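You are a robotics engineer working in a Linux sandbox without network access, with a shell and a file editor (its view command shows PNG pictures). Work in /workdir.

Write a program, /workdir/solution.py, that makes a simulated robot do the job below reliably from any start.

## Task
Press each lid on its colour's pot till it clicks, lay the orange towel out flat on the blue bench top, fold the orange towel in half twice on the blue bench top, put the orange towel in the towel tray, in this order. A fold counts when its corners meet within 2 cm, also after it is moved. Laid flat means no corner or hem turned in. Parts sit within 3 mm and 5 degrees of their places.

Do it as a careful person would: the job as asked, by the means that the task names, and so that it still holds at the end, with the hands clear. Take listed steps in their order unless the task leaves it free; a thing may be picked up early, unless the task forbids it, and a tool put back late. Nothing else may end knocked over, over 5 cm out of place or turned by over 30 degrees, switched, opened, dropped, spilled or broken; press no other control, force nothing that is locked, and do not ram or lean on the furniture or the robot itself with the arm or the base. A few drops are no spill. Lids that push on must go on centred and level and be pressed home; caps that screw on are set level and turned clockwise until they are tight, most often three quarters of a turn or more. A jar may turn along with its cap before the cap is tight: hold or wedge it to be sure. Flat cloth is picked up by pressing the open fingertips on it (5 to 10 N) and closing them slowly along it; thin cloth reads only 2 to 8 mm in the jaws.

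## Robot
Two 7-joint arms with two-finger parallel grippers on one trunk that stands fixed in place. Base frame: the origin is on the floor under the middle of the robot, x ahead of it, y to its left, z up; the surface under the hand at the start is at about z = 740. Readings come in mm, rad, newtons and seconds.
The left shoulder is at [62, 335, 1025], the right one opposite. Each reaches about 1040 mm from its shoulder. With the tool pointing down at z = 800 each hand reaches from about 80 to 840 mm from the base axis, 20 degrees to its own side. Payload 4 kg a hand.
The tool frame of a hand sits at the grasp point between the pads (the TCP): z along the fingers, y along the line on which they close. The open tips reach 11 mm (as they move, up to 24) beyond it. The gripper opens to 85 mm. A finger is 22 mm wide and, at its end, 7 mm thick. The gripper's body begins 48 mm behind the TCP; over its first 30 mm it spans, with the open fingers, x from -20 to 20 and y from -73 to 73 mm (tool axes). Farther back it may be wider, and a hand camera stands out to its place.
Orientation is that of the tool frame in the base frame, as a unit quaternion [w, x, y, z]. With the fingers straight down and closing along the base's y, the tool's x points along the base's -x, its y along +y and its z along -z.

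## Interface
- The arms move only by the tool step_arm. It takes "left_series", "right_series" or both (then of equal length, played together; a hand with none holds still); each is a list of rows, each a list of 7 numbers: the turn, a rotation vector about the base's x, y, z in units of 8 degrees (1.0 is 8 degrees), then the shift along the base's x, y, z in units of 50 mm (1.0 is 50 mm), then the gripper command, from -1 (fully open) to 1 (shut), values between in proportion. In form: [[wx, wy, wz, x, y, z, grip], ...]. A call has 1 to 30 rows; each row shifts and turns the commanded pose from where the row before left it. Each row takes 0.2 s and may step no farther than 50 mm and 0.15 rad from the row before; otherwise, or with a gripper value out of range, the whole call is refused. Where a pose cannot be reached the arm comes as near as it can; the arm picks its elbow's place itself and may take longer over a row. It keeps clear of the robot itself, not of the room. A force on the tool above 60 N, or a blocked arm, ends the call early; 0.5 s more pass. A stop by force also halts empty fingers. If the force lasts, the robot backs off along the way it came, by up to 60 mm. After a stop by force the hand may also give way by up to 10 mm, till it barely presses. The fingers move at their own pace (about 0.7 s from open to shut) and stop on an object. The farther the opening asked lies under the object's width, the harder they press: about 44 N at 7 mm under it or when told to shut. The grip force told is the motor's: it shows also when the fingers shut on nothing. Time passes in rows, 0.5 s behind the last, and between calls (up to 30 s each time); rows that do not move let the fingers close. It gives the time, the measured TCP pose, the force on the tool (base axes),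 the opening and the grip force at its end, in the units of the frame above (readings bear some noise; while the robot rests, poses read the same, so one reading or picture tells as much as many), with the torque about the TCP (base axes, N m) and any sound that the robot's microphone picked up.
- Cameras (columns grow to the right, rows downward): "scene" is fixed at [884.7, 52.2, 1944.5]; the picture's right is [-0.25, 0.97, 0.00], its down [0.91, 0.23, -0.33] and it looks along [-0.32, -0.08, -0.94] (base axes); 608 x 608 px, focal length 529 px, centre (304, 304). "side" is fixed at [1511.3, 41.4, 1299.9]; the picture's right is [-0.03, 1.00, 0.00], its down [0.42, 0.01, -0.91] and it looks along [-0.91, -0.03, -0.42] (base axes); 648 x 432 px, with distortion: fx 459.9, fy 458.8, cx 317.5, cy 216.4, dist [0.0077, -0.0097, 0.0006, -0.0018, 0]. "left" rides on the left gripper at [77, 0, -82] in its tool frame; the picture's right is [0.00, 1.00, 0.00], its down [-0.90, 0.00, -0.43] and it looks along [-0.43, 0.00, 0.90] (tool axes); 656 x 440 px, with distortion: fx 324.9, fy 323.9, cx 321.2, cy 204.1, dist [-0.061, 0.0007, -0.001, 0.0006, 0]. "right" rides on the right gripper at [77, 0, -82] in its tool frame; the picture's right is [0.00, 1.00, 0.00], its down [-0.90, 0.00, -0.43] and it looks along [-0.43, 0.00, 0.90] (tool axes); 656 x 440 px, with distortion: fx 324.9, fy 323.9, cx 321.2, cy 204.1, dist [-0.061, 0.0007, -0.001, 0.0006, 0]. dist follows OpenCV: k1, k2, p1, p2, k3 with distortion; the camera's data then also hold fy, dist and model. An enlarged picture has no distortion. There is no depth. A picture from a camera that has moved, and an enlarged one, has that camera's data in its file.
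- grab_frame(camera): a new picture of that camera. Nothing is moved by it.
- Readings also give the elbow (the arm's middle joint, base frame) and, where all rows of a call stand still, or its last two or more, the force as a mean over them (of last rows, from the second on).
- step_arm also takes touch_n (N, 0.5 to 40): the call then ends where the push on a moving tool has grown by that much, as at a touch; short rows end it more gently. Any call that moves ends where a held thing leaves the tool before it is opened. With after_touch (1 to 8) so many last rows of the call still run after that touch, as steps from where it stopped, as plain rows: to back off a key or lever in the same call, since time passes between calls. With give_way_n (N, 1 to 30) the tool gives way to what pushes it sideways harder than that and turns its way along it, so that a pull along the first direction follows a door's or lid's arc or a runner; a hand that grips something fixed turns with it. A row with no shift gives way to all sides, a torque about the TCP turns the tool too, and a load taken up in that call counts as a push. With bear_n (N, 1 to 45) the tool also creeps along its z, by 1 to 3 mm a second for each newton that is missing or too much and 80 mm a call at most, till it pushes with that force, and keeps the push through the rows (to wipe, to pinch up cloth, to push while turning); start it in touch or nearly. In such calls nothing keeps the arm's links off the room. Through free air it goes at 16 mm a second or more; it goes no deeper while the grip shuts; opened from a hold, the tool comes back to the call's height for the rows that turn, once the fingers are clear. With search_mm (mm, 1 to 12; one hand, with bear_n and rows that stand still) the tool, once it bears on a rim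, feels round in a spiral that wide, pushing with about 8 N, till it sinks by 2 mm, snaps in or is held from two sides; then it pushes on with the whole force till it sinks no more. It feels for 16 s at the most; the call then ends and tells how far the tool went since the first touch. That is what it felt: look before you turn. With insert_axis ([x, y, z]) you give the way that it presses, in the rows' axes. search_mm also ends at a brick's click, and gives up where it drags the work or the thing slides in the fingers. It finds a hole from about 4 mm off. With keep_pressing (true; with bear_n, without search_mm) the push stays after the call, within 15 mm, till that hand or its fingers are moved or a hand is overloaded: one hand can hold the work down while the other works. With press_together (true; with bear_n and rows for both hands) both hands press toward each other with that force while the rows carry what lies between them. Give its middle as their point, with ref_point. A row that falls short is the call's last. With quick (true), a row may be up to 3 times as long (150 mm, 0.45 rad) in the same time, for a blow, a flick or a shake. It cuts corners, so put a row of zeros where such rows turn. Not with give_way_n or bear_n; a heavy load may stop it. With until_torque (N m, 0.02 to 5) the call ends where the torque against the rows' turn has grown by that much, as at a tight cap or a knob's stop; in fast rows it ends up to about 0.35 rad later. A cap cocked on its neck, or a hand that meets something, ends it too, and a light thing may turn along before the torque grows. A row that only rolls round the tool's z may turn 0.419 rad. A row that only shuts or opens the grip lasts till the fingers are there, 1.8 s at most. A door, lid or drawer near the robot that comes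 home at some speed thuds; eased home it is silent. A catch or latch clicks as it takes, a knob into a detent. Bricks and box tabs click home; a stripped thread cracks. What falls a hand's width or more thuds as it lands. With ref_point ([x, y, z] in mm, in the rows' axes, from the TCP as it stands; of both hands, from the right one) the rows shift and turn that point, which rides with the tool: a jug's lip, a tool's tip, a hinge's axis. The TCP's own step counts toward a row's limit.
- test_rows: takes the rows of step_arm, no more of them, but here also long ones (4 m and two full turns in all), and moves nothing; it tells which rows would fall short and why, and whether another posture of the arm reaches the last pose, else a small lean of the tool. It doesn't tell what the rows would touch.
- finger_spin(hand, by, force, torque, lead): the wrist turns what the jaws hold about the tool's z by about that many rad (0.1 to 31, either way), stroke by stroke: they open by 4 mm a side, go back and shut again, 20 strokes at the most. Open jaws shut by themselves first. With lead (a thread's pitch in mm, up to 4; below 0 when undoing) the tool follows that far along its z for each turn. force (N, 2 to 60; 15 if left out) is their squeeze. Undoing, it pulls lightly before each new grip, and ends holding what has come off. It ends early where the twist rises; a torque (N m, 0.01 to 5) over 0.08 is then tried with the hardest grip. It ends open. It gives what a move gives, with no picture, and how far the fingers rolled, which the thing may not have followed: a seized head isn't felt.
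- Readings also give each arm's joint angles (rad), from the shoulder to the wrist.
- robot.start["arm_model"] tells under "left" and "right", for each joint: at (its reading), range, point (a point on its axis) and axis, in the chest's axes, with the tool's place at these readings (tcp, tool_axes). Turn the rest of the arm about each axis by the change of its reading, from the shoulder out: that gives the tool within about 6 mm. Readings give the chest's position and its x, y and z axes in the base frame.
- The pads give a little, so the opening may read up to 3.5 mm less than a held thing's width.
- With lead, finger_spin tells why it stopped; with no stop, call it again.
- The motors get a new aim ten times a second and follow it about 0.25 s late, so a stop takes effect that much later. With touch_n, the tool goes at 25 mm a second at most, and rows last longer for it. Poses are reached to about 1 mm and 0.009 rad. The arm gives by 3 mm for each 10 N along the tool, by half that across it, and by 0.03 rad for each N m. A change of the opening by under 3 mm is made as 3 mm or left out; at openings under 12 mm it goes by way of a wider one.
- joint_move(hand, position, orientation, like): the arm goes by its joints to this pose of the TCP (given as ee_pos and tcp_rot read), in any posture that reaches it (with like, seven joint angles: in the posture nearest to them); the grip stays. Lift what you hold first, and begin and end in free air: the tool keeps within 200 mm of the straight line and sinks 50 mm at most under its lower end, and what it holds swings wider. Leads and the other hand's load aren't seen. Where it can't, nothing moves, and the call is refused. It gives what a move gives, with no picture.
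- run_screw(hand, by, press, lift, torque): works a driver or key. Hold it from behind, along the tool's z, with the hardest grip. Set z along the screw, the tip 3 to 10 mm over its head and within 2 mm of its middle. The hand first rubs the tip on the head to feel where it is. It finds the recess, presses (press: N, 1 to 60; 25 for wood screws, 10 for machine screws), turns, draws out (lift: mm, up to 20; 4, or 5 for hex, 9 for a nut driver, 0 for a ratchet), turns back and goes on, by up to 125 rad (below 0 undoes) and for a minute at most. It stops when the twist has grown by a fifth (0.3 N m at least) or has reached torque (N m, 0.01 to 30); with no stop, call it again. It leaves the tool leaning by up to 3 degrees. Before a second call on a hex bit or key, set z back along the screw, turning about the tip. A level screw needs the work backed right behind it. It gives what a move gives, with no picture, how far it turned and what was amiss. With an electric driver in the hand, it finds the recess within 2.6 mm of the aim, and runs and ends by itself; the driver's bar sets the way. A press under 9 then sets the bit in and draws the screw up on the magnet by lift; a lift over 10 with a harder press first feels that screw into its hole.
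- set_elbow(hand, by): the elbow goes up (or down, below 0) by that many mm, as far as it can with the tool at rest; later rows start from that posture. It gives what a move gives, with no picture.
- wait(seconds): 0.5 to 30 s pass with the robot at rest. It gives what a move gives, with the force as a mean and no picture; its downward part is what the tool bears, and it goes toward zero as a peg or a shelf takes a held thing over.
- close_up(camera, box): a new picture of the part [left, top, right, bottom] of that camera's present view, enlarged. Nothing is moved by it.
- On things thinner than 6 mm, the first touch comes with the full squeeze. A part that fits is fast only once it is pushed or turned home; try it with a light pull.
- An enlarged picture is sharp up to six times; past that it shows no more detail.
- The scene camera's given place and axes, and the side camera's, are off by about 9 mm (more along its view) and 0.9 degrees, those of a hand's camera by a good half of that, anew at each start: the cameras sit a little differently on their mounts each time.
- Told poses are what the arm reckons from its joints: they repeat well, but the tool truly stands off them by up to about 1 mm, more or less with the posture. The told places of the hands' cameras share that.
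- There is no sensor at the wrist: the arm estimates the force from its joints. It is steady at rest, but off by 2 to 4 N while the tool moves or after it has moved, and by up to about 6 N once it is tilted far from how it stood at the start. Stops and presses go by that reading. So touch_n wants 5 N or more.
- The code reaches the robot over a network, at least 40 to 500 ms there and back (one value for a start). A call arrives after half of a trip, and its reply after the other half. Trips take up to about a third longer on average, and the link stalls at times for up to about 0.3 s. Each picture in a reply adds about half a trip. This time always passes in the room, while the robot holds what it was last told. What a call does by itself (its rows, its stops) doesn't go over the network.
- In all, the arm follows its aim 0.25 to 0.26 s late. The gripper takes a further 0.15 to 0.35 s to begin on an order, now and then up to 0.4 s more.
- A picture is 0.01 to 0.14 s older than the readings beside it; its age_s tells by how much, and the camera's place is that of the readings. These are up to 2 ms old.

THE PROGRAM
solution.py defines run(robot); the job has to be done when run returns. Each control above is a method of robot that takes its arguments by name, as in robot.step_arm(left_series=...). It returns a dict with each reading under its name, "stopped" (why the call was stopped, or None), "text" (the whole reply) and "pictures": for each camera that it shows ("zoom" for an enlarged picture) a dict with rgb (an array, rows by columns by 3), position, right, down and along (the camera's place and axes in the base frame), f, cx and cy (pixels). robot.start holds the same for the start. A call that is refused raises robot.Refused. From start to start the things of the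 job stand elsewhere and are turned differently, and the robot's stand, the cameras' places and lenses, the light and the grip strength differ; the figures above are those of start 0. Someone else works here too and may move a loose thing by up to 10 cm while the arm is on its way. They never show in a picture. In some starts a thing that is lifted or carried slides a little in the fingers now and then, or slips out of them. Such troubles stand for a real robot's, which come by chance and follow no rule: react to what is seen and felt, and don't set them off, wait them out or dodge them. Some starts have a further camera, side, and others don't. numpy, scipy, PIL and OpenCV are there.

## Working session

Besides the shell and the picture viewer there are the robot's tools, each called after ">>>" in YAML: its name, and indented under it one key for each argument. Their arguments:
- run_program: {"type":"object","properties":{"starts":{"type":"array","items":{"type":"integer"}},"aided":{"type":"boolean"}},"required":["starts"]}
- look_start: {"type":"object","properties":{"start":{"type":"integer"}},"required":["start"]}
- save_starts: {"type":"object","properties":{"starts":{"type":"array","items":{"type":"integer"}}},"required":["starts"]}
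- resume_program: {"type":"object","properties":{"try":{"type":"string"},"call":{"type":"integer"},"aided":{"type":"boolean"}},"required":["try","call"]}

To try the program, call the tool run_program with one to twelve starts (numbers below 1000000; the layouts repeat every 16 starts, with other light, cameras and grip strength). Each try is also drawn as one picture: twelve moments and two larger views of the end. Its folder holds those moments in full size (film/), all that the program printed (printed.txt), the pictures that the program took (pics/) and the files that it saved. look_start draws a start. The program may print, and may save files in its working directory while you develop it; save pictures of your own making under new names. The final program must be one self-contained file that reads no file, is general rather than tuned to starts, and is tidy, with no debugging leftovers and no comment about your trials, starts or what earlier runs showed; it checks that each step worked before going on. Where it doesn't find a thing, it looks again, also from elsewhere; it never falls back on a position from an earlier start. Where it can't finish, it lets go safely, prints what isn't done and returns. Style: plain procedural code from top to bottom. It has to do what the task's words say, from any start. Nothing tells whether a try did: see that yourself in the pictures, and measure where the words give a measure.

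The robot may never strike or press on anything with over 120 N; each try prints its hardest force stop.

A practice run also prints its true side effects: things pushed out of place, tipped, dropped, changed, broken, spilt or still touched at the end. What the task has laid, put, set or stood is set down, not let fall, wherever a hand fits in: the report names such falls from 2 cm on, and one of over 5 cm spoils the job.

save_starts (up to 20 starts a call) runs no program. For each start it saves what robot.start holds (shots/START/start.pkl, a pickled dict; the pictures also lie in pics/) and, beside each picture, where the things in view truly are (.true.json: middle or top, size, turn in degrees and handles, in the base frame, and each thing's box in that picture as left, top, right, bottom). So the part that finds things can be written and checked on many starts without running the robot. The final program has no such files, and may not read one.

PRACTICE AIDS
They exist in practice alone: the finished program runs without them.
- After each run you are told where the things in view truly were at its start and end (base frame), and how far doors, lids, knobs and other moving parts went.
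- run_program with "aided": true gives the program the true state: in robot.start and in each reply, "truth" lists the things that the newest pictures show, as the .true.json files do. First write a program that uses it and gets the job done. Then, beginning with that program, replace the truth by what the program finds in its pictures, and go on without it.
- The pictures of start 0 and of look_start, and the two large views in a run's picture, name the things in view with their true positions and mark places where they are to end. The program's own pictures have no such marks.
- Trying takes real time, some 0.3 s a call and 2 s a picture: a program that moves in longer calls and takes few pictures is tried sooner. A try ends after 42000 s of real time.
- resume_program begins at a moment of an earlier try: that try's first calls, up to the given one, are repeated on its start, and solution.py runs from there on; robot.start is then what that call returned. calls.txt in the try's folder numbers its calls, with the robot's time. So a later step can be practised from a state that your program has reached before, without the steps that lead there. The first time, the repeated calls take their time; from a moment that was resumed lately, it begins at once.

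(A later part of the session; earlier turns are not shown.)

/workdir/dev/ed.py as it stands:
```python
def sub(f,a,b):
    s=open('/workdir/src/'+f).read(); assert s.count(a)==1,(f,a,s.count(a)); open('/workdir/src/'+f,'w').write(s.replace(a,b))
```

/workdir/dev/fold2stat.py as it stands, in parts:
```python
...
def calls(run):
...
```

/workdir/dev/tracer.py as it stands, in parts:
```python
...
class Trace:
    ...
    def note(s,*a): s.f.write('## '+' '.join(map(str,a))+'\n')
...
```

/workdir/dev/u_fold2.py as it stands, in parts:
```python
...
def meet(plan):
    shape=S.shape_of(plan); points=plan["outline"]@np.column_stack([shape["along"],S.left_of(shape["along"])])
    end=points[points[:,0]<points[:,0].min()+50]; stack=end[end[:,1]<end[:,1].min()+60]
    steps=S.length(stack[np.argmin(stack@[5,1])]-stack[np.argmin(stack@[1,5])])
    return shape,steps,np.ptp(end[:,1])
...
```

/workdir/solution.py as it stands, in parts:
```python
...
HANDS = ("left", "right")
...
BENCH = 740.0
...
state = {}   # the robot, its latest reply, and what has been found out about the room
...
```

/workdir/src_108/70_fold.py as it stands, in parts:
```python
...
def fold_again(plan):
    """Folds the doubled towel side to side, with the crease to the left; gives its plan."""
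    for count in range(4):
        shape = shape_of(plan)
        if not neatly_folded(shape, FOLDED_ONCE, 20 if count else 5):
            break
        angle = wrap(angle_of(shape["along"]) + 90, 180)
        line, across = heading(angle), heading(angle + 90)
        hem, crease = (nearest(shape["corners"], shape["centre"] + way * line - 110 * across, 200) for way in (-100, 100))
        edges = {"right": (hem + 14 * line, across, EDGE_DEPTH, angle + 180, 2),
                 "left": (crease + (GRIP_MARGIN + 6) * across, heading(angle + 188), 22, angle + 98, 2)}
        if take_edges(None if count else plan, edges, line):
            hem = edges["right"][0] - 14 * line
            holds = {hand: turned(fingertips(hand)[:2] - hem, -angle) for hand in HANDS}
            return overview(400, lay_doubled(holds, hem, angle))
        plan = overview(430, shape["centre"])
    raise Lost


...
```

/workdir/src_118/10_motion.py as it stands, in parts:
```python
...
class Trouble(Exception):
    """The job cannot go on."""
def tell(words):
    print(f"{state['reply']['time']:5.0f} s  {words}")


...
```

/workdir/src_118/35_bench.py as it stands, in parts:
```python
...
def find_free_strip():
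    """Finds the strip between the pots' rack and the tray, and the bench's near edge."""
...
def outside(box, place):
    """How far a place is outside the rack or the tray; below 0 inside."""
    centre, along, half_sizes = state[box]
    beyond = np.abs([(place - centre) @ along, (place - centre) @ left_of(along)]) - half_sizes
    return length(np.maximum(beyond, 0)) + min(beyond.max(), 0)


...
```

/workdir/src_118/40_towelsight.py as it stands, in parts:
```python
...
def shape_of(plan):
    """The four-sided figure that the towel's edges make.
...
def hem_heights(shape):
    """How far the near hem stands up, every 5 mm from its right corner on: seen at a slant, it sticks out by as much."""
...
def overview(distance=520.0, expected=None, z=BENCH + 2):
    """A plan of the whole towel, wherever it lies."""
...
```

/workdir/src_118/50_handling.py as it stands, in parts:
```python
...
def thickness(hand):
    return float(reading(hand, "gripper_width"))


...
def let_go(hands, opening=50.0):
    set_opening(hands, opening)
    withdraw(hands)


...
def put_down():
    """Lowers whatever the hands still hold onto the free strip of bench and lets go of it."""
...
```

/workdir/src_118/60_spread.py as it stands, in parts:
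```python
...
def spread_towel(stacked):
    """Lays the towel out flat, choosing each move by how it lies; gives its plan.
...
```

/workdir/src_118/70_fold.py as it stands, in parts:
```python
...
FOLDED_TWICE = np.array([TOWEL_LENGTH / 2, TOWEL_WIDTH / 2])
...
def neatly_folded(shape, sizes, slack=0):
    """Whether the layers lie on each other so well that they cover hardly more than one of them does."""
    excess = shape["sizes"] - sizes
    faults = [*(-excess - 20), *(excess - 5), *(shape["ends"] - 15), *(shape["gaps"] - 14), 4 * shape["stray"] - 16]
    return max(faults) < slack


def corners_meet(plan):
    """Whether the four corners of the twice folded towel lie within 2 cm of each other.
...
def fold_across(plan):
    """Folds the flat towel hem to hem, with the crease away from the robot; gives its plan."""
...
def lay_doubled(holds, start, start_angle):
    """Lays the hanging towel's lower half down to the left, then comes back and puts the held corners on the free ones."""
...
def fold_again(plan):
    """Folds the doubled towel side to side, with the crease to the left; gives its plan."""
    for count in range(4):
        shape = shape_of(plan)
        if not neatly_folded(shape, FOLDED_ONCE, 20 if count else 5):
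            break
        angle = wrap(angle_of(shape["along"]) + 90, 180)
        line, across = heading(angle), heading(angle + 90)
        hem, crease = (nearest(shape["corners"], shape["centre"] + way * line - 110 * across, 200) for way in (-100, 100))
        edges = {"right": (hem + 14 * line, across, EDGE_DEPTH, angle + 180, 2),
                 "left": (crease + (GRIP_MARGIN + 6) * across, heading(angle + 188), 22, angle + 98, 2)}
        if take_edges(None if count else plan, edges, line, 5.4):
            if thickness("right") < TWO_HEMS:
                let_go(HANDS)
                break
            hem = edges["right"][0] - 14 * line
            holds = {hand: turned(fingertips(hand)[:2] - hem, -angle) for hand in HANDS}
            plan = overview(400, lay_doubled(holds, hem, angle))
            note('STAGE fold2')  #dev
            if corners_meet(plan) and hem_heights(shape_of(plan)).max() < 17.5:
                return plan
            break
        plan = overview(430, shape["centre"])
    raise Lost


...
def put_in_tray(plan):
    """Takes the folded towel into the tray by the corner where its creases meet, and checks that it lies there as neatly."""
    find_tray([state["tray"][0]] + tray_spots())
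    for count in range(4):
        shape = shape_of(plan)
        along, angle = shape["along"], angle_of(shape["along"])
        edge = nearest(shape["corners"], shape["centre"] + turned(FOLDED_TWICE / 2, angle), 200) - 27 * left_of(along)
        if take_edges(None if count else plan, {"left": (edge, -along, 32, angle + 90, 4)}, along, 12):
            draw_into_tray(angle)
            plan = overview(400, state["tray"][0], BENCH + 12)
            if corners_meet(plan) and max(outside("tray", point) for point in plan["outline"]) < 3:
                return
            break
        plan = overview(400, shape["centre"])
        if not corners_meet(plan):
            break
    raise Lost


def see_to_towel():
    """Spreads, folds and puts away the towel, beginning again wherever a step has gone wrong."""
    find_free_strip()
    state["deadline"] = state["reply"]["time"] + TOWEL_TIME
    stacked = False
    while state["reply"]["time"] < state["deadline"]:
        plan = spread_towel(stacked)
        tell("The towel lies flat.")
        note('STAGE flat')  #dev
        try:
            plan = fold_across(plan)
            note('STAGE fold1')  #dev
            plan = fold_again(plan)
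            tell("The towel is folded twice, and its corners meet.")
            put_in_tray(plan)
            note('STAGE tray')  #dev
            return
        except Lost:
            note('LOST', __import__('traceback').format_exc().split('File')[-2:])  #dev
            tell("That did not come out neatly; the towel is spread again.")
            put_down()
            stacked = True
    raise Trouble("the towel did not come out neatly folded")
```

```bash
cd /workdir/dev; python3 fold2stat.py '11[46]_*' | grep -v "eased\|down" | paste - - - | sed 's/  */ /g' | cut -c1-230; echo; diff ../src_116/70_fold.py ../src/70_fold.py
```

```text
168@257 B-T ( 7 0 -2) b-t ( 5 -2 -2)	 275 hang w 3.7 T ( -0 -1 -21) B ( 6 -1 -25) b-t ( 6 0 0)	 291 end T ( 3 -37 -29) B ( 10 -32 -30) b ( 22 -35 -32) t ( 0 -32 -34) MOST 22
169@248 B-T ( 1 -5 -1) b-t ( 3 -1 -2)	 265 hang w 4.8 T ( -4 -2 -21) B ( 1 -2 -26) b-t ( 1 -6 1)	 281 end T ( -6 -33 -32) B ( -1 -34 -33) b ( 3 -38 -34) t ( -3 -31 -34) MOST 10
169@384 B-T ( 4 -1 -1) b-t ( 0 -3 -3)	 416 hang w 4.4 T ( -6 -2 -20) B ( 0 -2 -23) b-t ( 5 -3 -2)	 432 end T ( -7 -38 -32) B ( -1 -38 -33) b ( 0 -43 -35) t ( -5 -37 -35) MOST 9
170@279 B-T ( 2 -1 -1) b-t ( 4 1 -2)	 297 hang w 3.9 T ( -0 -2 -20) B ( 4 -2 -26) b-t ( 10 -11 -5)	 313 end T ( -2 -27 -33) B ( 5 -13 -31) b ( 9 -37 -32) t ( -4 -24 -34) MOST 24
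170@484 B-T ( 4 -8 -1) b-t ( 6 -4 -7)	 517 hang w 3.3 T ( 4 -2 -14) B ( 5 -3 -26) b-t ( 12 3 1)	 533 end T ( 4 -24 -30) B ( -2 -4 -30) b ( 0 -32 -26) t ( -7 -20 -34) MOST 28
171@293 B-T ( 5 9 -1) b-t ( 6 2 0)	 311 hang w 3.7 T ( -4 -1 -23) B ( 5 -1 -15) b-t ( -1 4 -12)	 327 end T ( 5 -37 -32) B ( 9 -19 -30) b ( 5 -37 -34) t ( -2 -15 -33) MOST 23
171@540 B-T ( 5 7 -3) b-t ( 4 5 0)	 558 hang w 2.2 T ( 8 -1 -7) B ( 8 -3 -26) b-t ( 37 2 -33)	 574 end T ( 8 -31 -25) B ( -2 -3 -32) b ( -7 -32 -34) t (-32 32 -17) MOST 75
172@245 B-T ( 9 -6 0) b-t ( 3 -5 -4)	 305 hang w 7.6 T ( -9 -7 -17) B ( 1 -2 -30) b-t ( 9 -4 -7)	 321 end T ( -5 -29 -30) B ( 2 -27 -34) b ( 10 -30 -34) t ( -2 -22 -34) MOST 16
172@448 B-T ( 7 -3 -6) b-t ( 3 -7 -1)	 500 hang w 4.0 T ( -3 -2 -11) B ( -4 -2 -16) b-t ( 13 -3 -2)	 516 end T ( 7 -40 -28) B ( -0 -36 -34) b ( 17 -48 -34) t ( -8 -32 -34) MOST 30
173@463 B-T ( 3 -19 -1) b-t (-17 -18 8)	 483 hang w 2.7 T ( -7 -1 -12) B ( 3 -2 -25) b-t (-22 10 17)	 499 end T ( 1 -21 -30) B ( 7 -32 -34) b ( -2 -19 -34) t ( 16 -26 -34) MOST 19
174@256 B-T ( 5 -3 -1) b-t ( 5 -2 -4)	 273 hang w 3.6 T ( -1 -2 -19) B ( 6 -1 -25) b-t ( 5 -3 -2)	 289 end T ( 5 -40 -28) B ( 9 -38 -30) b ( 4 -37 -32) t ( -3 -31 -34) MOST 14
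174@473 B-T ( 5 -2 -7) b-t ( -6 6 -17)	 508 hang w 4.0 T ( -1 -2 -22) B ( 5 -2 -27) b-t ( 6 -28 -12)	 524 end T ( -7 -27 -25) B ( -3 -27 -31) b ( 1 -36 -34) t ( 3 -21 -34) MOST 15
176@245 B-T ( 3 0 -7) b-t ( 2 -3 -1)	 263 hang w 4.0 T ( -2 -2 -21) B ( 4 -2 -23) b-t ( 2 -21 -3)	 279 end T ( 3 -31 -31) B ( 5 -32 -32) b ( 4 -37 -34) t ( -5 -18 -33) MOST 21
177@245 B-T ( 2 1 -4) b-t ( 3 1 -1)	 262 hang w 4.5 T ( -6 -1 -20) B ( -2 -1 -26) b-t ( 6 0 -10)	 278 end T ( 14 -36 -34) B ( 6 -34 -32) b ( 6 -34 -34) t ( -7 1 -34) MOST 43
177@396 B-T ( 3 4 0) b-t ( 3 3 -1)	 446 hang w 3.2 T (-13 0 -14) B ( -2 -1 -26) b-t ( 14 -10 -13)	 462 end T ( 2 -38 -33) B ( 3 -35 -32) b ( 5 -41 -34) t ( -8 -19 -34) MOST 26
178@303 B-T ( 3 -1 -2) b-t ( 0 -3 -2)	 320 hang w 3.0 T ( -8 1 1) B ( 5 -0 -5) b-t ( 7 -29 3)	 336 end T ( -7 -26 -17) B ( 6 -26 -17) b ( -3 -30 -32) t ( -2 -28 -33) MOST 18
178@493 B-T ( 4 1 -3) b-t ( -1 -2 -1)	 526 hang w 4.9 T ( -4 -2 -22) B ( 3 -2 -26) b-t ( 1 -2 -2)	 542 end T ( -8 -30 -28) B ( -2 -32 -30) b ( -3 -35 -33) t ( -5 -29 -34) MOST 9
179@276 B-T ( 5 1 0) b-t ( 6 4 -2)	 294 hang w 2.9 T ( -1 -0 -12) B ( 3 -1 -24) b-t ( 12 -17 5)	 310 end T ( 7 -18 -25) B ( 10 -13 -27) b ( 7 -35 -23) t ( -3 -28 -34) MOST 23
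179@554 B-T ( -7 -17 -11) b-t ( 6 -5 -3)	 571 hang w 2.3 T ( 2 1 -5) B ( -2 -1 -24) b-t ( 20 -27 -3)	 587 end T ( 5 -20 -20) B ( 4 -24 -29) b ( 9 -29 -34) t (-17 -12 -30) MOST 31
181@247 B-T ( 5 1 -2) b-t ( 5 -1 -1)	 263 hang w 4.1 T ( -4 -2 -23) B ( 3 -2 -27) b-t ( 2 -1 2)	 279 end T ( -6 -40 -35) B ( -0 -37 -36) b ( 1 -39 -38) t ( -3 -35 -38) MOST 8
182@339 B-T ( 14 1 2) b-t ( 2 5 -14)	 355 hang w 2.4 T ( -5 0 2) B ( 0 -1 -15) b-t ( 31 -21 -40)	 371 end T ( 7 -44 -36) B ( 3 -21 -37) b ( -3 -32 -39) t (-41 17 -39) MOST 78
183@272 B-T ( 3 1 -1) b-t ( 6 0 -3)	 288 hang w 3.9 T ( -6 -1 -20) B ( -2 -2 -26) b-t ( 6 -1 0)	 304 end T ( -8 -39 -37) B ( -3 -38 -39) b ( 7 -42 -39) t ( -4 -34 -39) MOST 15
184@261 B-T ( 4 3 -1) b-t ( 7 0 -2)	 278 hang w 4.0 T ( -0 -2 -22) B ( 6 -2 -26) b-t ( 2 -14 1)	 294 end T ( 2 -29 -34) B ( 1 -30 -36) b ( 1 -34 -38) t ( 5 -24 -38) MOST 11
185@246 B-T ( 2 -3 -1) b-t ( 3 1 -2)	 263 hang w 4.3 T ( -0 -2 -21) B ( 4 -2 -25) b-t ( 2 -1 -1)	 279 end T ( 8 -36 -36) B ( 9 -36 -38) b ( 17 -38 -38) t ( 1 -29 -38) MOST 18
187@253 B-T ( 18 14 0) b-t ( 3 -2 -5)	 270 hang w 4.3 T ( -4 -3 -23) B ( 6 -3 -27) b-t ( 3 -24 -9)	 286 end T ( -2 -33 -36) B ( 12 -15 -36) b ( -2 -40 -38) t ( -4 -25 -38) MOST 28
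190@257 B-T ( 4 -2 -1) b-t ( 3 -3 -6)	 274 hang w 3.2 T ( -2 -2 -20) B ( 3 -2 -25) b-t ( 5 -7 -1)	 290 end T ( -1 -40 -28) B ( 3 -36 -30) b ( 1 -35 -36) t ( -7 -30 -38) MOST 15
191@244 B-T ( 4 -6 -6) b-t ( -4 -6 -5)	 279 hang w 4.0 T ( -4 -1 -22) B ( -1 -1 -26) b-t ( 2 -6 1)	 295 end T ( -1 -32 -33) B ( 2 -30 -35) b ( -0 -31 -37) t ( 1 -27 -39) MOST 8

8,10c8,10
< EDGE_DEPTH = 46.0                    # how far in from its side the folded towel is held
< HEAD_START = 8                       # extra length for the layer that has the longer way round the second crease
< TOWEL_TIME = 2500.0                  # seconds after which no fresh attempt at the towel is begun
---
> EDGE_DEPTH = 43.0                    # how far in from its side the folded towel is held
> TWO_HEMS = 3.4                       # the least that the jaws read with a full fold of both layers in them
> TOWEL_TIME = 3600.0                  # seconds after which no fresh attempt at the towel is begun
17c17
< FOLD_PATH = (((-148, 264), (-24, 238), (20, 216), (62, 172)), ((94, 134), (92, 126), (56, 82)), ((23, 45), (-14, 14)))
---
> FOLD_PATH = (((-148, 264), (-24, 238), (20, 216), (62, 172)), ((94, 134), (92, 126), (56, 82)), ((26, 45), (-11, 14)))
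27c27,28
<     return max(-excess.min() - 20, excess.max() - 5, *(shape["ends"] - 15), *(shape["gaps"] - 14), 4 * shape["stray"] - 16) < slack
---
>     faults = [*(-excess - 20), *(excess - 5), *(shape["ends"] - 15), *(shape["gaps"] - 14), 4 * shape["stray"] - 16]
>     return max(faults) < slack
39a41
>     wider = max(0.0, np.ptp(end[:, 1]) - FOLDED_TWICE[1] - 1)
41c43
<     return neatly_folded(shape, FOLDED_TWICE, 18) and steps < 23.5 and np.ptp(end[:, 1]) < FOLDED_TWICE[1] + 9.5
---
>     return neatly_folded(shape, FOLDED_TWICE, 18) and wider < 4 and steps + 2 * wider < 23.5
92c94
< def sweep_poses(hand, edge, inward, depth, yaw, pile, drag=0):
---
> def sweep_poses(hand, edge, inward, depth, yaw, pile):
95d96
<     On its way to that depth the fingertip drags the top layer in by `drag`.
99,100d99
<     stations = [(depth - rest, widest) for rest in range(drag, 0, -2)]
<     stations += [(depth, width) for width in np.linspace(widest, 0, round(widest / 4) + 1)]
103c102
<         for way, width in stations:
---
>         for width in np.linspace(widest, 0, round(widest / 4) + 1):
105c104
<             at = tips_pose(edge + (way - width / 2) * inward, 0, yaw, width, slant * along + tilt * inward)
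---
>             at = tips_pose(edge + (depth - width / 2) * inward, 0, yaw, width, slant * along + tilt * inward)
111a111,118
> def sweep(tracks):
>     """Follows the tracks from the height at which the fingertips touched, pressing; all hands shut together."""
>     rises = {hand: [0, 0, aim[hand][2] - track[0][2]] for hand, track in tracks.items()}
>     legs = [{hand: shifted(track[max(0, len(track) - left)], rises[hand]) for hand, track in tracks.items()}
>             for left in range(max(map(len, tracks.values())) - 1, 0, -1)]
>     move({"rows": 4}, *legs, bear_n=10)
> 
> 
138,140c145
<         rows = max(len(tracks[hand]) for hand in empty)
<         move({"rows": 4}, *[{hand: shifted(tracks[hand][max(0, len(tracks[hand]) - left)], [0, 0, aim[hand][2] - tracks[hand][0][2]])
<                              for hand in empty} for left in range(rows - 1, 0, -1)], bear_n=10)
---
>         sweep(tracks)
159c164,165
<     move({hand: shifted(aim[hand], [*(8 * outward), -16])}, {hand: shifted(low, [0, 0, 5]), "step": 6}, {hand: low}, {"rows": 2}, step=20)
---
>     move({hand: shifted(aim[hand], [*(8 * outward), -16])}, {hand: shifted(low, [0, 0, 5]), "step": 6},
>          {hand: low}, {"rows": 2}, step=20)
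217c223
<         edges = {"right": (hem + 14 * line, across, EDGE_DEPTH, angle + 180, 2, HEAD_START),
---
>         edges = {"right": (hem + 14 * line, across, EDGE_DEPTH, angle + 180, 2),
219a226,228
>             if thickness("right") < TWO_HEMS:
>                 let_go(HANDS)
>                 break
224c233
<             if corners_meet(plan) and hem_heights(shape_of(plan)).max() < 15.5:
---
>             if corners_meet(plan) and hem_heights(shape_of(plan)).max() < 17.5:
252c261
<             plan = overview(400, state["tray"][0], BENCH + 6)
---
>             plan = overview(400, state["tray"][0], BENCH + 12)
268a278
>         tell("The towel lies flat.")
273a284
>             tell("The towel is folded twice, and its corners meet.")
278a290
>             tell("That did not come out neatly; the towel is spread again.")
```

```bash
cd /workdir/dev; grep -n "EDGE_DEPTH\|HEAD_START" ../src_11[234]/70_fold.py ../src_108/70_fold.py | cut -c1-170; cat gripz2.py; python3 gripz2.py 2>&1 | tail -50
```

```text
../src_112/70_fold.py:8:EDGE_DEPTH = 40.0                    # how far in from its side the folded towel is held
../src_112/70_fold.py:213:        edges = {"right": (hem + 14 * line, across, EDGE_DEPTH, angle + 180, 2),
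../src_113/70_fold.py:8:EDGE_DEPTH = 40.0                    # how far in from its side the folded towel is held
../src_113/70_fold.py:215:        edges = {"right": (hem + 14 * line, across, EDGE_DEPTH, angle + 180, 2),
../src_114/70_fold.py:9:EDGE_DEPTH = 40.0                    # how far in from its side the folded towel is held
../src_114/70_fold.py:215:        edges = {"right": (hem + 14 * line, across, EDGE_DEPTH, angle + 180, 2),
../src_108/70_fold.py:8:EDGE_DEPTH = 39.0                    # how far in from its side the folded towel is held
../src_108/70_fold.py:199:        edges = {"right": (hem + 14 * line, across, EDGE_DEPTH, angle + 180, 2),
"""first right grips of fold 2: depth of the pin in each layer, and the layers' offset when hanging / laid"""
import sys,glob,re,numpy as np
from fold2stat import calls,f
rows=[]
for run in sorted(sum([glob.glob('/workdir/runs/'+a) for a in sys.argv[1:]],[])):
    try: C=calls(run)
    except FileNotFoundError: continue
    top=None
    for i,c in enumerate(C):
        if c['tw'] is None: continue
        if any(n=='STAGE flat' for n in c['notes']): top=set(np.argsort(c['tw'][:,0])[:2])
        if any(n=='STAGE fold1' for n in c['notes']) and top:
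            o=o0=c['tw']; R=set(np.argsort(o[:,1])[:2])
            try: T=(R&top).pop(); B=(R-top).pop(); t=(top-R).pop(); b=({0,1,2,3}-R-top).pop()
            except KeyError: continue
            n=0; line=None; slack=0
            for d in C[i+1:]:
                N=' '.join(d['notes']); o=d['tw']
                if 'LOST' in N: break
                if "slack" in N: slack+=N.count("('right'")
                if 'REPORT down' in N: p,w=d['P']['r']; n+=1; dT=w/2-(o[T]-p)[1]; dB=w/2-(o[B]-p)[1]; xin=(p-o[T])[0]; zT=o[T][2]; pl,wl=d['P']['l']; lx=(pl-o[B])[0]-wl/2; ly=(pl-o[B])[1]
                if 'REPORT shut' in N: ws=d['P']['r'][1]; wls=d['P']['l'][1]; dts=o[t]-o[b]-(o0[t]-o0[b])
                if 'REPORT eased' in N: de=o[t]-o[b]-(o0[t]-o0[b])
                if ('REPORT hanging' in N or 'Z base hang' in N) and n==1:
                    p,w=d['P']['r']; h=o[t]-o[b]; line=f"{run[-12:-9]}/{run[-3:]} dT{dT:3.0f} dB{dB:3.0f} x{xin:3.0f} zT{zT:3.0f} L{lx:4.0f}{ly:3.0f} wl{wls:4.1f}/{d['P']['l'][1]:4.1f} ws{ws:4.1f} sl{slack} w{w} T{f(o[T]-p)} B{f(o[B]-p)} t-b0{f(o0[t]-o0[b])} hang{f(h)}"
                if line and ('REPORT station' in N or 'Z base laid' in N): rows.append((dT,line+f' laid{f(o[t]-o[b])}')); break
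for r in sorted(rows): print(r[1])
```

```bash
cd /workdir/dev; python3 gripz2.py '11[2-8]_*' '10[89]_*' 2>&1 | sed 's/  */ /g' | cut -c1-190 | tail -60
```

```text
114/173 dT 20 dB 40 x 16 zT 1 L 184 39 wl 7.2/ 2.3 ws 3.0 sl0 w2.7 T( -7 -1 -12) B( 3 -2 -25) t-b0( 17 18 -8) hang( 22 -10 -17) laid( 18 -6 2)
114/179 dT 22 dB 40 x 1 zT 15 L 190 31 wl 2.3/ 2.0 ws 4.9 sl0 w2.3 T( 2 1 -5) B( -2 -1 -24) t-b0( -6 5 3) hang(-20 27 3) laid(-25 14 1)
108/146 dT 25 dB 38 x 2 zT 24 L 192 29 wl 2.3/ 2.3 ws 7.6 sl0 w2.9 T( -6 2 4) B( -4 0 -27) t-b0( 1 4 3) hang( 2 11 -1) laid( -2 2 -8)
116/186 dT 31 dB 34 x 16 zT 7 L 191 25 wl 2.0/ 2.0 ws 4.0 sl0 w3.2 T( -6 1 -2) B( 8 -2 -23) t-b0( 5 -6 14) hang( -7 25 16) laid( -3 29 -12)
114/169 dT 33 dB 39 x 12 zT 2 L 186 26 wl 4.4/ 2.1 ws 7.1 sl0 w4.8 T( -4 -2 -21) B( 1 -2 -26) t-b0( -3 1 2) hang( -1 6 -1) laid( -5 7 -6)
114/170 dT 33 dB 41 x 13 zT 1 L 189 38 wl 2.4/ 2.4 ws 8.4 sl1 w3.3 T( 4 -2 -14) B( 5 -3 -26) t-b0( -6 4 7) hang(-12 -3 -1) laid(-10 10 -9)
112/151 dT 34 dB 39 x 11 zT 14 L 185 25 wl 3.3/ 2.3 ws 5.9 sl0 w5.0 T( 6 -3 -3) B( -2 -2 -27) t-b0( -2 2 2) hang( 0 5 1) laid( -5 20 0)
113/163 dT 34 dB 38 x 11 zT 1 L 182 28 wl 2.8/ 2.5 ws 3.1 sl0 w3.1 T( 1 -1 -12) B( 5 -3 -26) t-b0( -5 -3 0) hang(-34 -4 33) laid(-46 45 -3)
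116/185 dT 35 dB 37 x 12 zT 2 L 185 24 wl 3.5/ 3.2 ws 6.8 sl0 w4.3 T( -0 -2 -21) B( 4 -2 -25) t-b0( -3 -1 2) hang( -2 1 1) laid(-16 10 -3)
112/139 dT 35 dB 39 x 14 zT 1 L 183 28 wl 2.8/ 2.4 ws 7.6 sl3 w5.2 T( -3 -2 -25) B( 0 -3 -28) t-b0( -2 4 1) hang( -7 28 0) laid( -7 10 0)
108/151 dT 35 dB 38 x 11 zT 4 L 189 34 wl 2.3/ 2.3 ws 4.3 sl0 w3.6 T( 5 -0 -6) B( 3 -2 -24) t-b0( -2 -1 1) hang(-10 5 14) laid( -1 21 -4)
114/178 dT 36 dB 37 x 10 zT 10 L 190 29 wl 2.3/ 2.3 ws 3.0 sl0 w3.0 T( -8 1 1) B( 5 -0 -5) t-b0( 0 3 2) hang( -7 29 -3) laid( 1 3 -1)
114/169 dT 36 dB 38 x 15 zT 2 L 186 22 wl 2.3/ 2.3 ws 7.6 sl0 w4.4 T( -6 -2 -20) B( 0 -2 -23) t-b0( 0 3 3) hang( -5 3 2) laid( -4 5 -4)
116/190 dT 36 dB 39 x 15 zT 5 L 191 29 wl 2.9/ 2.3 ws 8.1 sl1 w3.2 T( -2 -2 -20) B( 3 -2 -25) t-b0( -3 3 6) hang( -5 7 1) laid( -7 4 -4)
112/140 dT 36 dB 39 x 13 zT 3 L 182 33 wl 3.2/ 2.3 ws 8.4 sl0 w4.9 T( -2 -1 -19) B( 3 -3 -24) t-b0( -2 3 3) hang( 3 11 5) laid( -6 12 0)
116/182 dT 36 dB 34 x 12 zT 15 L 180 23 wl 2.4/ 2.4 ws 2.8 sl0 w2.4 T( -5 0 2) B( 0 -1 -15) t-b0( -2 -5 14) hang(-31 21 40) laid(-37 47 -2)
114/179 dT 37 dB 36 x 13 zT 1 L 179 30 wl 2.9/ 2.3 ws 2.9 sl0 w2.9 T( -1 -0 -12) B( 3 -1 -24) t-b0( -6 -4 2) hang(-12 17 -5) laid( -9 6 -10)
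116/187 dT 37 dB 24 x 13 zT 1 L 177 15 wl 2.4/ 1.9 ws 6.0 sl1 w4.3 T( -4 -3 -23) B( 6 -3 -27) t-b0( -3 2 5) hang( -3 24 9) laid( -2 16 0)
116/181 dT 37 dB 36 x 17 zT 3 L 185 18 wl 7.7/ 2.4 ws 4.8 sl0 w4.1 T( -4 -2 -23) B( 3 -2 -27) t-b0( -5 1 1) hang( -2 1 -2) laid( -2 4 -2)
108/144 dT 37 dB 37 x 13 zT 4 L 183 29 wl 9.6/ 2.8 ws 8.1 sl0 w5.3 T( -3 -1 -17) B( 1 -2 -22) t-b0( -2 1 5) hang( -6 3 3) laid( -6 9 -1)
108/150 dT 38 dB 39 x 13 zT 4 L 192 30 wl 2.3/ 2.3 ws 8.8 sl0 w6.0 T( -6 -2 -12) B(148 -116 -230) t-b0( -5 -2 1) hang(-160 36 19) laid(-182 34 -1)
112/144 dT 38 dB 38 x 14 zT 4 L 182 26 wl 7.1/ 2.5 ws 8.7 sl1 w4.3 T( -3 -1 -19) B( 2 -3 -25) t-b0( -2 2 1) hang( -8 -1 5) laid( -7 10 0)
112/144 dT 38 dB 40 x 13 zT 5 L 184 28 wl 7.8/ 2.8 ws 8.1 sl1 w4.7 T( -2 -2 -19) B( 2 -3 -26) t-b0( -3 -1 2) hang( -5 18 3) laid( -6 14 -1)
108/154 dT 38 dB 41 x 13 zT 2 L 186 29 wl 6.5/ 2.4 ws 6.5 sl0 w4.8 T( -2 -3 -22) B( 2 -4 -26) t-b0( -2 1 1) hang( -1 4 1) laid( -3 9 -3)
108/152 dT 38 dB 39 x 15 zT 10 L 180 32 wl 3.2/ 2.2 ws 7.9 sl0 w7.2 T( -4 -4 -10) B(204 -116 -237) t-b0( -6 2 1) hang(-89 -12 24) laid(-105 77 -4)
114/178 dT 38 dB 38 x 11 zT 6 L 190 26 wl 2.3/ 2.3 ws 8.0 sl1 w4.9 T( -4 -2 -22) B( 3 -2 -26) t-b0( 1 2 1) hang( -1 2 2) laid( -2 6 -1)
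118/227 dT 38 dB 41 x 12 zT 1 L 182 31 wl 8.8/ 2.4 ws 5.3 sl1 w3.2 T( -6 -1 -18) B( 2 -2 -25) t-b0( -8 0 1) hang(-18 0 13) laid(-24 21 -1)
108/153 dT 38 dB 40 x 12 zT 1 L 184 30 wl 3.1/ 2.9 ws 6.7 sl0 w4.3 T( -0 -2 -22) B( 3 -2 -25) t-b0( -4 0 1) hang( 7 4 1) laid( -7 19 -3)
114/171 dT 38 dB 33 x 11 zT 12 L 181 26 wl 3.0/ 2.2 ws 8.1 sl1 w2.2 T( 8 -1 -7) B( 8 -3 -26) t-b0( -4 -5 0) hang(-37 -2 33) laid(-39 57 16)
108/155 dT 38 dB 31 x 14 zT 2 L 187 24 wl 6.0/ 2.4 ws 5.2 sl0 w3.2 T( -2 -2 -25) B( 9 -3 -15) t-b0( -4 -6 0) hang( -5 23 24) laid(-12 37 4)
116/184 dT 38 dB 36 x 12 zT 3 L 181 32 wl 3.1/ 2.1 ws 4.0 sl0 w4.0 T( -0 -2 -22) B( 6 -2 -26) t-b0( -7 0 2) hang( -2 14 -1) laid( 2 10 -4)
114/174 dT 39 dB 42 x 13 zT 4 L 188 34 wl 2.9/ 2.4 ws 6.0 sl0 w3.6 T( -1 -2 -19) B( 6 -1 -25) t-b0( -5 2 4) hang( -5 3 2) laid( -7 6 -5)
114/170 dT 39 dB 40 x 13 zT 2 L 183 28 wl 6.3/ 2.1 ws 6.0 sl0 w3.9 T( -0 -2 -20) B( 4 -2 -26) t-b0( -4 -1 2) hang(-10 11 5) laid(-11 11 -3)
113/166 dT 39 dB 40 x 14 zT 5 L 192 30 wl 2.9/ 2.3 ws 7.5 sl0 w3.9 T( -0 -2 -19) B( 4 -4 -25) t-b0( -5 2 4) hang( -5 -1 2) laid( -6 5 0)
112/146 dT 39 dB 36 x 16 zT 10 L 185 22 wl 3.2/ 2.0 ws 2.9 sl0 w2.3 T( -4 0 -7) B( 4 -2 -23) t-b0( -1 -2 2) hang( 2 15 54) laid( 36 130 0)
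112/138 dT 39 dB 43 x 14 zT 2 L 185 32 wl 4.4/ 2.9 ws 6.0 sl0 w4.4 T( 1 -4 -22) B( 4 -4 -26) t-b0( -2 0 1) hang( -3 14 -2) laid( -3 6 0)
114/168 dT 39 dB 38 x 15 zT 3 L 179 31 wl 2.7/ 2.4 ws 4.1 sl0 w3.7 T( -0 -1 -21) B( 6 -1 -25) t-b0( -5 2 2) hang( -6 0 0) laid(-20 3 -4)
116/183 dT 39 dB 37 x 16 zT 3 L 188 26 wl 2.1/ 2.1 ws 6.0 sl0 w3.9 T( -6 -1 -20) B( -2 -2 -26) t-b0( -6 0 3) hang( -6 1 0) laid(-10 6 -2)
113/159 dT 39 dB 39 x 16 zT 5 L 184 28 wl 2.4/ 1.9 ws 7.2 sl0 w3.5 T( -4 -1 -22) B( 5 -3 -26) t-b0( -4 3 1) hang( -2 1 -2) laid( -3 5 -2)
118/225 dT 40 dB 42 x 15 zT 5 L 183 34 wl10.1/ 2.7 ws 4.7 sl0 w4.3 T( -7 -1 -20) B( -1 0 -27) t-b0( -3 1 2) hang(-21 10 10) laid(-28 24 1)
113/167 dT 40 dB 39 x 16 zT 3 L 188 25 wl 6.5/ 2.0 ws 6.8 sl0 w3.2 T( -4 -1 -23) B( -0 -2 -29) t-b0( -4 1 1) hang( 5 13 0) laid( -2 8 -3)
108/149 dT 40 dB 38 x 14 zT 3 L 182 26 wl 2.9/ 2.4 ws 4.5 sl0 w4.0 T( -4 -1 -23) B( 2 -2 -26) t-b0( -4 0 1) hang( 0 2 -1) laid( -3 10 -4)
114/176 dT 40 dB 40 x 12 zT 9 L 181 28 wl 6.0/ 2.4 ws 6.0 sl0 w4.0 T( -2 -2 -21) B( 4 -2 -23) t-b0( -2 3 1) hang( -2 21 3) laid( -8 20 2)
113/161 dT 40 dB 39 x 14 zT 4 L 186 29 wl 2.9/ 2.9 ws 7.3 sl0 w4.0 T( -6 -0 -21) B( -2 -2 -28) t-b0( -3 1 1) hang( -2 7 5) laid( -4 14 -3)
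113/158 dT 41 dB 41 x 16 zT 3 L 193 27 wl 2.4/ 1.9 ws 6.5 sl1 w4.1 T( -2 -3 -24) B( 6 -5 -27) t-b0( -7 1 5) hang( -7 9 9) laid(-11 15 -3)
118/238 dT 41 dB 44 x 15 zT 3 L 194 31 wl 2.9/ 2.3 ws 5.9 sl2 w5.2 T( -9 -2 -14) B( 4 -14 -34) t-b0( -3 2 4) hang( -2 7 -2) laid( -2 4 -5)
108/145 dT 41 dB 42 x 13 zT 3 L 187 27 wl 3.7/ 1.9 ws 7.8 sl1 w5.3 T( -6 -1 -21) B( -2 -2 -26) t-b0( -3 3 1) hang( -7 -1 2) laid( -6 8 -4)
112/153 dT 41 dB 31 x 14 zT 1 L 193 15 wl 3.6/ 1.9 ws 4.1 sl0 w4.1 T( -1 -2 -22) B( 4 -3 -26) t-b0(-10 -10 0) hang( 2 11 16) laid(-10 32 0)
118/239 dT 41 dB 42 x 12 zT 5 L 185 28 wl 8.7/ 2.9 ws 6.1 sl1 w4.3 T( -3 -2 -20) B( 5 -2 -22) t-b0( -4 0 1) hang( -4 -1 -2) laid( -2 2 -1)
113/165 dT 41 dB 39 x 14 zT 3 L 183 25 wl 2.5/ 2.5 ws 6.4 sl0 w4.5 T( -2 -2 -23) B( 8 -3 -25) t-b0( -4 0 2) hang( -9 -7 7) laid(-11 16 -5)
114/177 dT 41 dB 39 x 13 zT 5 L 185 25 wl 4.5/ 2.9 ws 4.8 sl0 w4.5 T( -6 -1 -20) B( -2 -1 -26) t-b0( -3 -1 1) hang( -6 0 10) laid( -9 35 0)
112/152 dT 41 dB 38 x 13 zT 2 L 181 28 wl 2.5/ 2.5 ws 3.6 sl0 w3.2 T( -0 -2 -22) B( 6 -3 -22) t-b0( -8 2 1) hang( 10 6 -3) laid( -8 21 0)
114/171 dT 41 dB 33 x 12 zT 2 L 181 26 wl 4.1/ 2.2 ws 3.7 sl0 w3.7 T( -4 -1 -23) B( 5 -1 -15) t-b0( -6 -2 0) hang( 1 -4 12) laid( -5 21 1)
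114/174 dT 41 dB 42 x 11 zT 10 L 183 32 wl 4.8/ 1.9 ws 7.2 sl3 w4.0 T( -1 -2 -22) B( 5 -2 -27) t-b0( 6 -6 17) hang( -6 28 12) laid( 2 15 0)
112/141 dT 42 dB 40 x 16 zT 4 L 183 35 wl10.3/ 2.8 ws 7.1 sl0 w4.8 T( -2 -2 -20) B( 3 -3 -24) t-b0( -3 0 1) hang(-13 14 3) laid(-24 19 -20)
118/232 dT 42 dB 42 x 18 zT 3 L 186 32 wl 3.6/ 2.1 ws 6.3 sl1 w3.9 T( -3 -2 -23) B( 4 -2 -27) t-b0( -2 -3 0) hang(-14 2 17) laid(-13 31 15)
118/233 dT 42 dB 44 x 13 zT 2 L 186 26 wl 2.3/ 2.3 ws 3.5 sl0 w3.5 T( -3 -3 -20) B( 1 -3 -26) t-b0( -4 1 1) hang(-17 17 10) laid(-16 31 2)
118/229 dT 43 dB 41 x 17 zT 3 L 185 24 wl 2.9/ 2.3 ws 4.4 sl0 w4.4 T( -5 -3 -24) B( 2 -2 -26) t-b0( -7 -2 1) hang( -9 -5 10) laid(-16 12 -3)
118/231 dT 44 dB 44 x 12 zT 3 L 186 27 wl 7.2/ 2.9 ws10.4 sl2 w3.2 T( -6 -2 -12) B( 0 -3 -27) t-b0( 2 0 2) hang(-21 6 12) laid(-17 20 -4)
118/224 dT 45 dB 43 x 17 zT 3 L 189 22 wl 2.4/ 1.9 ws 4.0 sl1 w3.2 T( -6 -2 -19) B( 1 -3 -28) t-b0( -3 1 4) hang(-13 -11 14) laid(-18 16 -4)
```

```bash
cd /workdir/runs; for r in 11[468]_*; do echo -n "${r: -3}: "; awk '/^[0-9]+ /{t=$2} /^## STAGE/{printf "%s@%s ", $3, t} /^## LOST/{match($0,/in [a-z_]+/); s=$0; n=split(s,a,"in "); split(a[2],b,"\\"); printf "LOST(%s) ", b[1]}' $r/trace.txt | sed 's/t=//g'; echo; done; cd ../dev; python3 - <<'E'
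import glob,re,numpy as np
from fold2stat import calls
for run in sorted(glob.glob('/workdir/runs/11[3468]_*')):
    C=calls(run)
    for i,c in enumerate(C):
        if 'STAGE fold1' in c['notes'] and c['tw'] is not None:
            sh=[m for m in c['notes'] if m.startswith('shape')][-1]
            v=[np.array(x.split(),float) for x in re.findall(r'\[([^\]]*)\]',sh)]; stray=float(sh.split()[-1])
            ex=v[1]-[294,213]; fault=max(*(-ex-20),*(ex-5),*(v[2]-15),*(v[3]-14),4*stray-16)
            o=c['tw']; d=sorted([np.linalg.norm(o[a]-o[b]) for a in range(4) for b in range(a)])[:2]
            if fault>0 or d[1]>17: print(run[-12:],c['n'],'fault %.0f'%fault,np.round(d),re.sub(r'\s+',' ',sh))
E
```

```text
168: flat@grab fold1@grab fold2@grab LOST(see_to_towel) 
169: flat@grab fold1@grab fold2@grab LOST(see_to_towel) flat@grab fold1@grab fold2@grab tray@grab 
170: flat@grab fold1@grab fold2@grab LOST(see_to_towel) flat@grab fold1@grab fold2@grab tray@grab 
171: flat@grab fold1@grab fold2@grab LOST(see_to_towel) flat@grab fold1@grab fold2@grab LOST(see_to_towel) 
172: flat@grab fold1@grab fold2@grab tray@grab LOST(see_to_towel) flat@grab fold1@grab fold2@grab LOST(see_to_towel) 
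173: LOST(lay_from_hem) flat@grab fold1@grab fold2@grab LOST(see_to_towel) 
174: flat@grab fold1@grab fold2@grab LOST(put_in_tray) flat@grab fold1@grab fold2@grab LOST(see_to_towel) 
175: 
176: flat@grab fold1@grab fold2@grab LOST(see_to_towel) flat@grab fold1@grab LOST(see_to_towel) flat@grab 
177: flat@grab fold1@grab fold2@grab LOST(see_to_towel) flat@grab fold1@grab fold2@grab LOST(put_in_tray) 
178: flat@grab fold1@grab fold2@grab LOST(see_to_towel) flat@grab fold1@grab fold2@grab tray@grab 
179: flat@grab fold1@grab fold2@grab tray@grab LOST(see_to_towel) flat@grab fold1@grab fold2@grab LOST(see_to_towel) 
180: flat@grab fold1@grab LOST(lay_doubled) 
181: flat@grab fold1@grab fold2@grab tray@grab 
182: flat@grab fold1@grab fold2@grab LOST(see_to_towel) 
183: flat@grab fold1@grab fold2@grab LOST(see_to_towel) flat@grab fold1@grab 
184: flat@grab fold1@grab fold2@grab tray@grab 
185: flat@grab fold1@grab fold2@grab LOST(see_to_towel) 
186: flat@grab fold1@grab 
187: flat@grab fold1@grab fold2@grab tray@grab 
188: 
189: 
190: flat@grab fold1@grab fold2@grab LOST(see_to_towel) 
191: flat@grab fold1@grab fold2@grab LOST(see_to_towel) 
224: flat@grab fold1@grab 
225: flat@grab fold1@grab 
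226: 
227: flat@grab fold1@grab 
229: flat@grab fold1@grab 
231: flat@grab fold1@grab 
232: flat@grab fold1@grab 
233: flat@grab fold1@grab 
234: flat@grab 
236: 
238: flat@grab fold1@grab 
239: flat@grab fold1@grab 
114_start173 463 fault 4 [19. 26.] shape [ 507. -137.] 90 [302.7 206.4] [12.6 0.3] [17.9 4.8 2.4 4.1] 1.7
114_start174 473 fault -6 [ 9. 19.] shape [463. -37.] -90 [293.1 209.7] [2.5 2.9] [0.8 1.2 5.9 2.3] 1.2
114_start176 399 fault 17 [29. 43.] shape [461. -24.] 88 [306.8 215. ] [31.2 2.4] [ 4. 31.1 2.4 1.6] 1.7
114_start179 554 fault -2 [ 8. 21.] shape [464. 6.] -89 [293.7 215.9] [5.6 2.6] [1.2 1.7 3.7 4.9] 1.5
116_start187 253 fault -1 [ 6. 23.] shape [468. -19.] -90 [293.3 216.6] [4.7 1.1] [0.7 1.2 2.3 4.9] 1.3
```

```bash
cd /workdir; cp -r src src_119pre; python3 - <<'E'
import sys; sys.path.insert(0,'dev')
from ed import sub
f='70_fold.py'
sub(f,'''EDGE_DEPTH = 43.0                    # how far in from its side the folded towel is held
TWO_HEMS = 3.4                       # the least that the jaws read with a full fold of both layers in them
TOWEL_TIME = 3600.0                  # seconds after which no fresh attempt at the towel is begun
''','''EDGE_DEPTH = 38.0                    # how far in from its side the folded towel is held
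TOWEL_TIME = 7200.0                  # seconds that the work on the towel may take
ATTEMPT_TIME = 800.0                 # seconds that must be left for a doubtful fold to be undone and made again
''')
sub(f,'''and wider < 4 and steps + 2 * wider < 23.5''','''and wider < 7 and steps + 2 * wider < 27''')
sub(f,'''            if thickness("right") < TWO_HEMS:
                let_go(HANDS)
                break
''','')
sub(f,'''            plan = overview(400, lay_doubled(holds, hem, angle))
            note('STAGE fold2')  #dev
            if corners_meet(plan) and hem_heights(shape_of(plan)).max() < 17.5:
                return plan
            break
''','''            return overview(400, lay_doubled(holds, hem, angle))
''')
sub(f,'''corner where its creases meet, and checks that it lies there as neatly."""''','''corner where its creases meet; gives its plan there."""''')
sub(f,'''            plan = overview(400, state["tray"][0], BENCH + 12)
            if corners_meet(plan) and max(outside("tray", point) for point in plan["outline"]) < 3:
                return
            break
        plan = overview(400, shape["centre"])
        if not corners_meet(plan):
            break
    raise Lost
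''','''            return overview(400, state["tray"][0], BENCH + 12)
        plan = overview(400, shape["centre"])
        if not neatly_folded(shape_of(plan), FOLDED_TWICE, 18):
            break
    raise Lost


def fold_into_tray(plan):
    """Folds the flat towel twice and puts it in the tray; tells whether its corners were seen to meet throughout.

    A doubtful fold is only taken to the tray where no time is left to make a better one.
    """
    plan = fold_across(plan)
    note('STAGE fold1')  #dev
    plan = fold_again(plan)
    note('STAGE fold2')  #dev
    neat = corners_meet(plan) and hem_heights(shape_of(plan)).max() < 17.5
    tell("The towel is folded twice, " + ("and its corners meet." if neat else "but its corners may not meet."))
    if not neat and time_left() > ATTEMPT_TIME:
        return False
    plan = put_in_tray(plan)
    note('STAGE tray', round(max(outside("tray", point) for point in plan["outline"]), 1), corners_meet(plan))  #dev
    if max(outside("tray", point) for point in plan["outline"]) > 3:
        raise Lost
    return neat and corners_meet(plan)
''')
s=open('src/'+f).read()
s=s[:s.index('def see_to_towel')]+'''def see_to_towel():
    """Spreads, folds and puts away the towel, beginning again wherever a step has gone wrong."""
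    find_free_strip()
    state["deadline"] = state["reply"]["time"] + TOWEL_TIME
    stacked = False
    while time_left() > 0:
        plan = spread_towel(stacked)
        tell("The towel lies flat.")
        try:
            if fold_into_tray(plan):
                return
            if time_left() < ATTEMPT_TIME and state["in tray"]:
                raise Trouble("time ran out with the towel in the tray, but its corners not seen to meet")
        except Lost:
            note('LOST', __import__('traceback').format_exc().split('File')[-2:])  #dev
        note('LOST check')  #dev
        tell("That did not come out neatly; the towel is spread again.")
        put_down()
        stacked = True
    raise Trouble("the towel did not come out neatly folded in time")
'''
open('src/'+f,'w').write(s)
E
```

```text
(no output)
```

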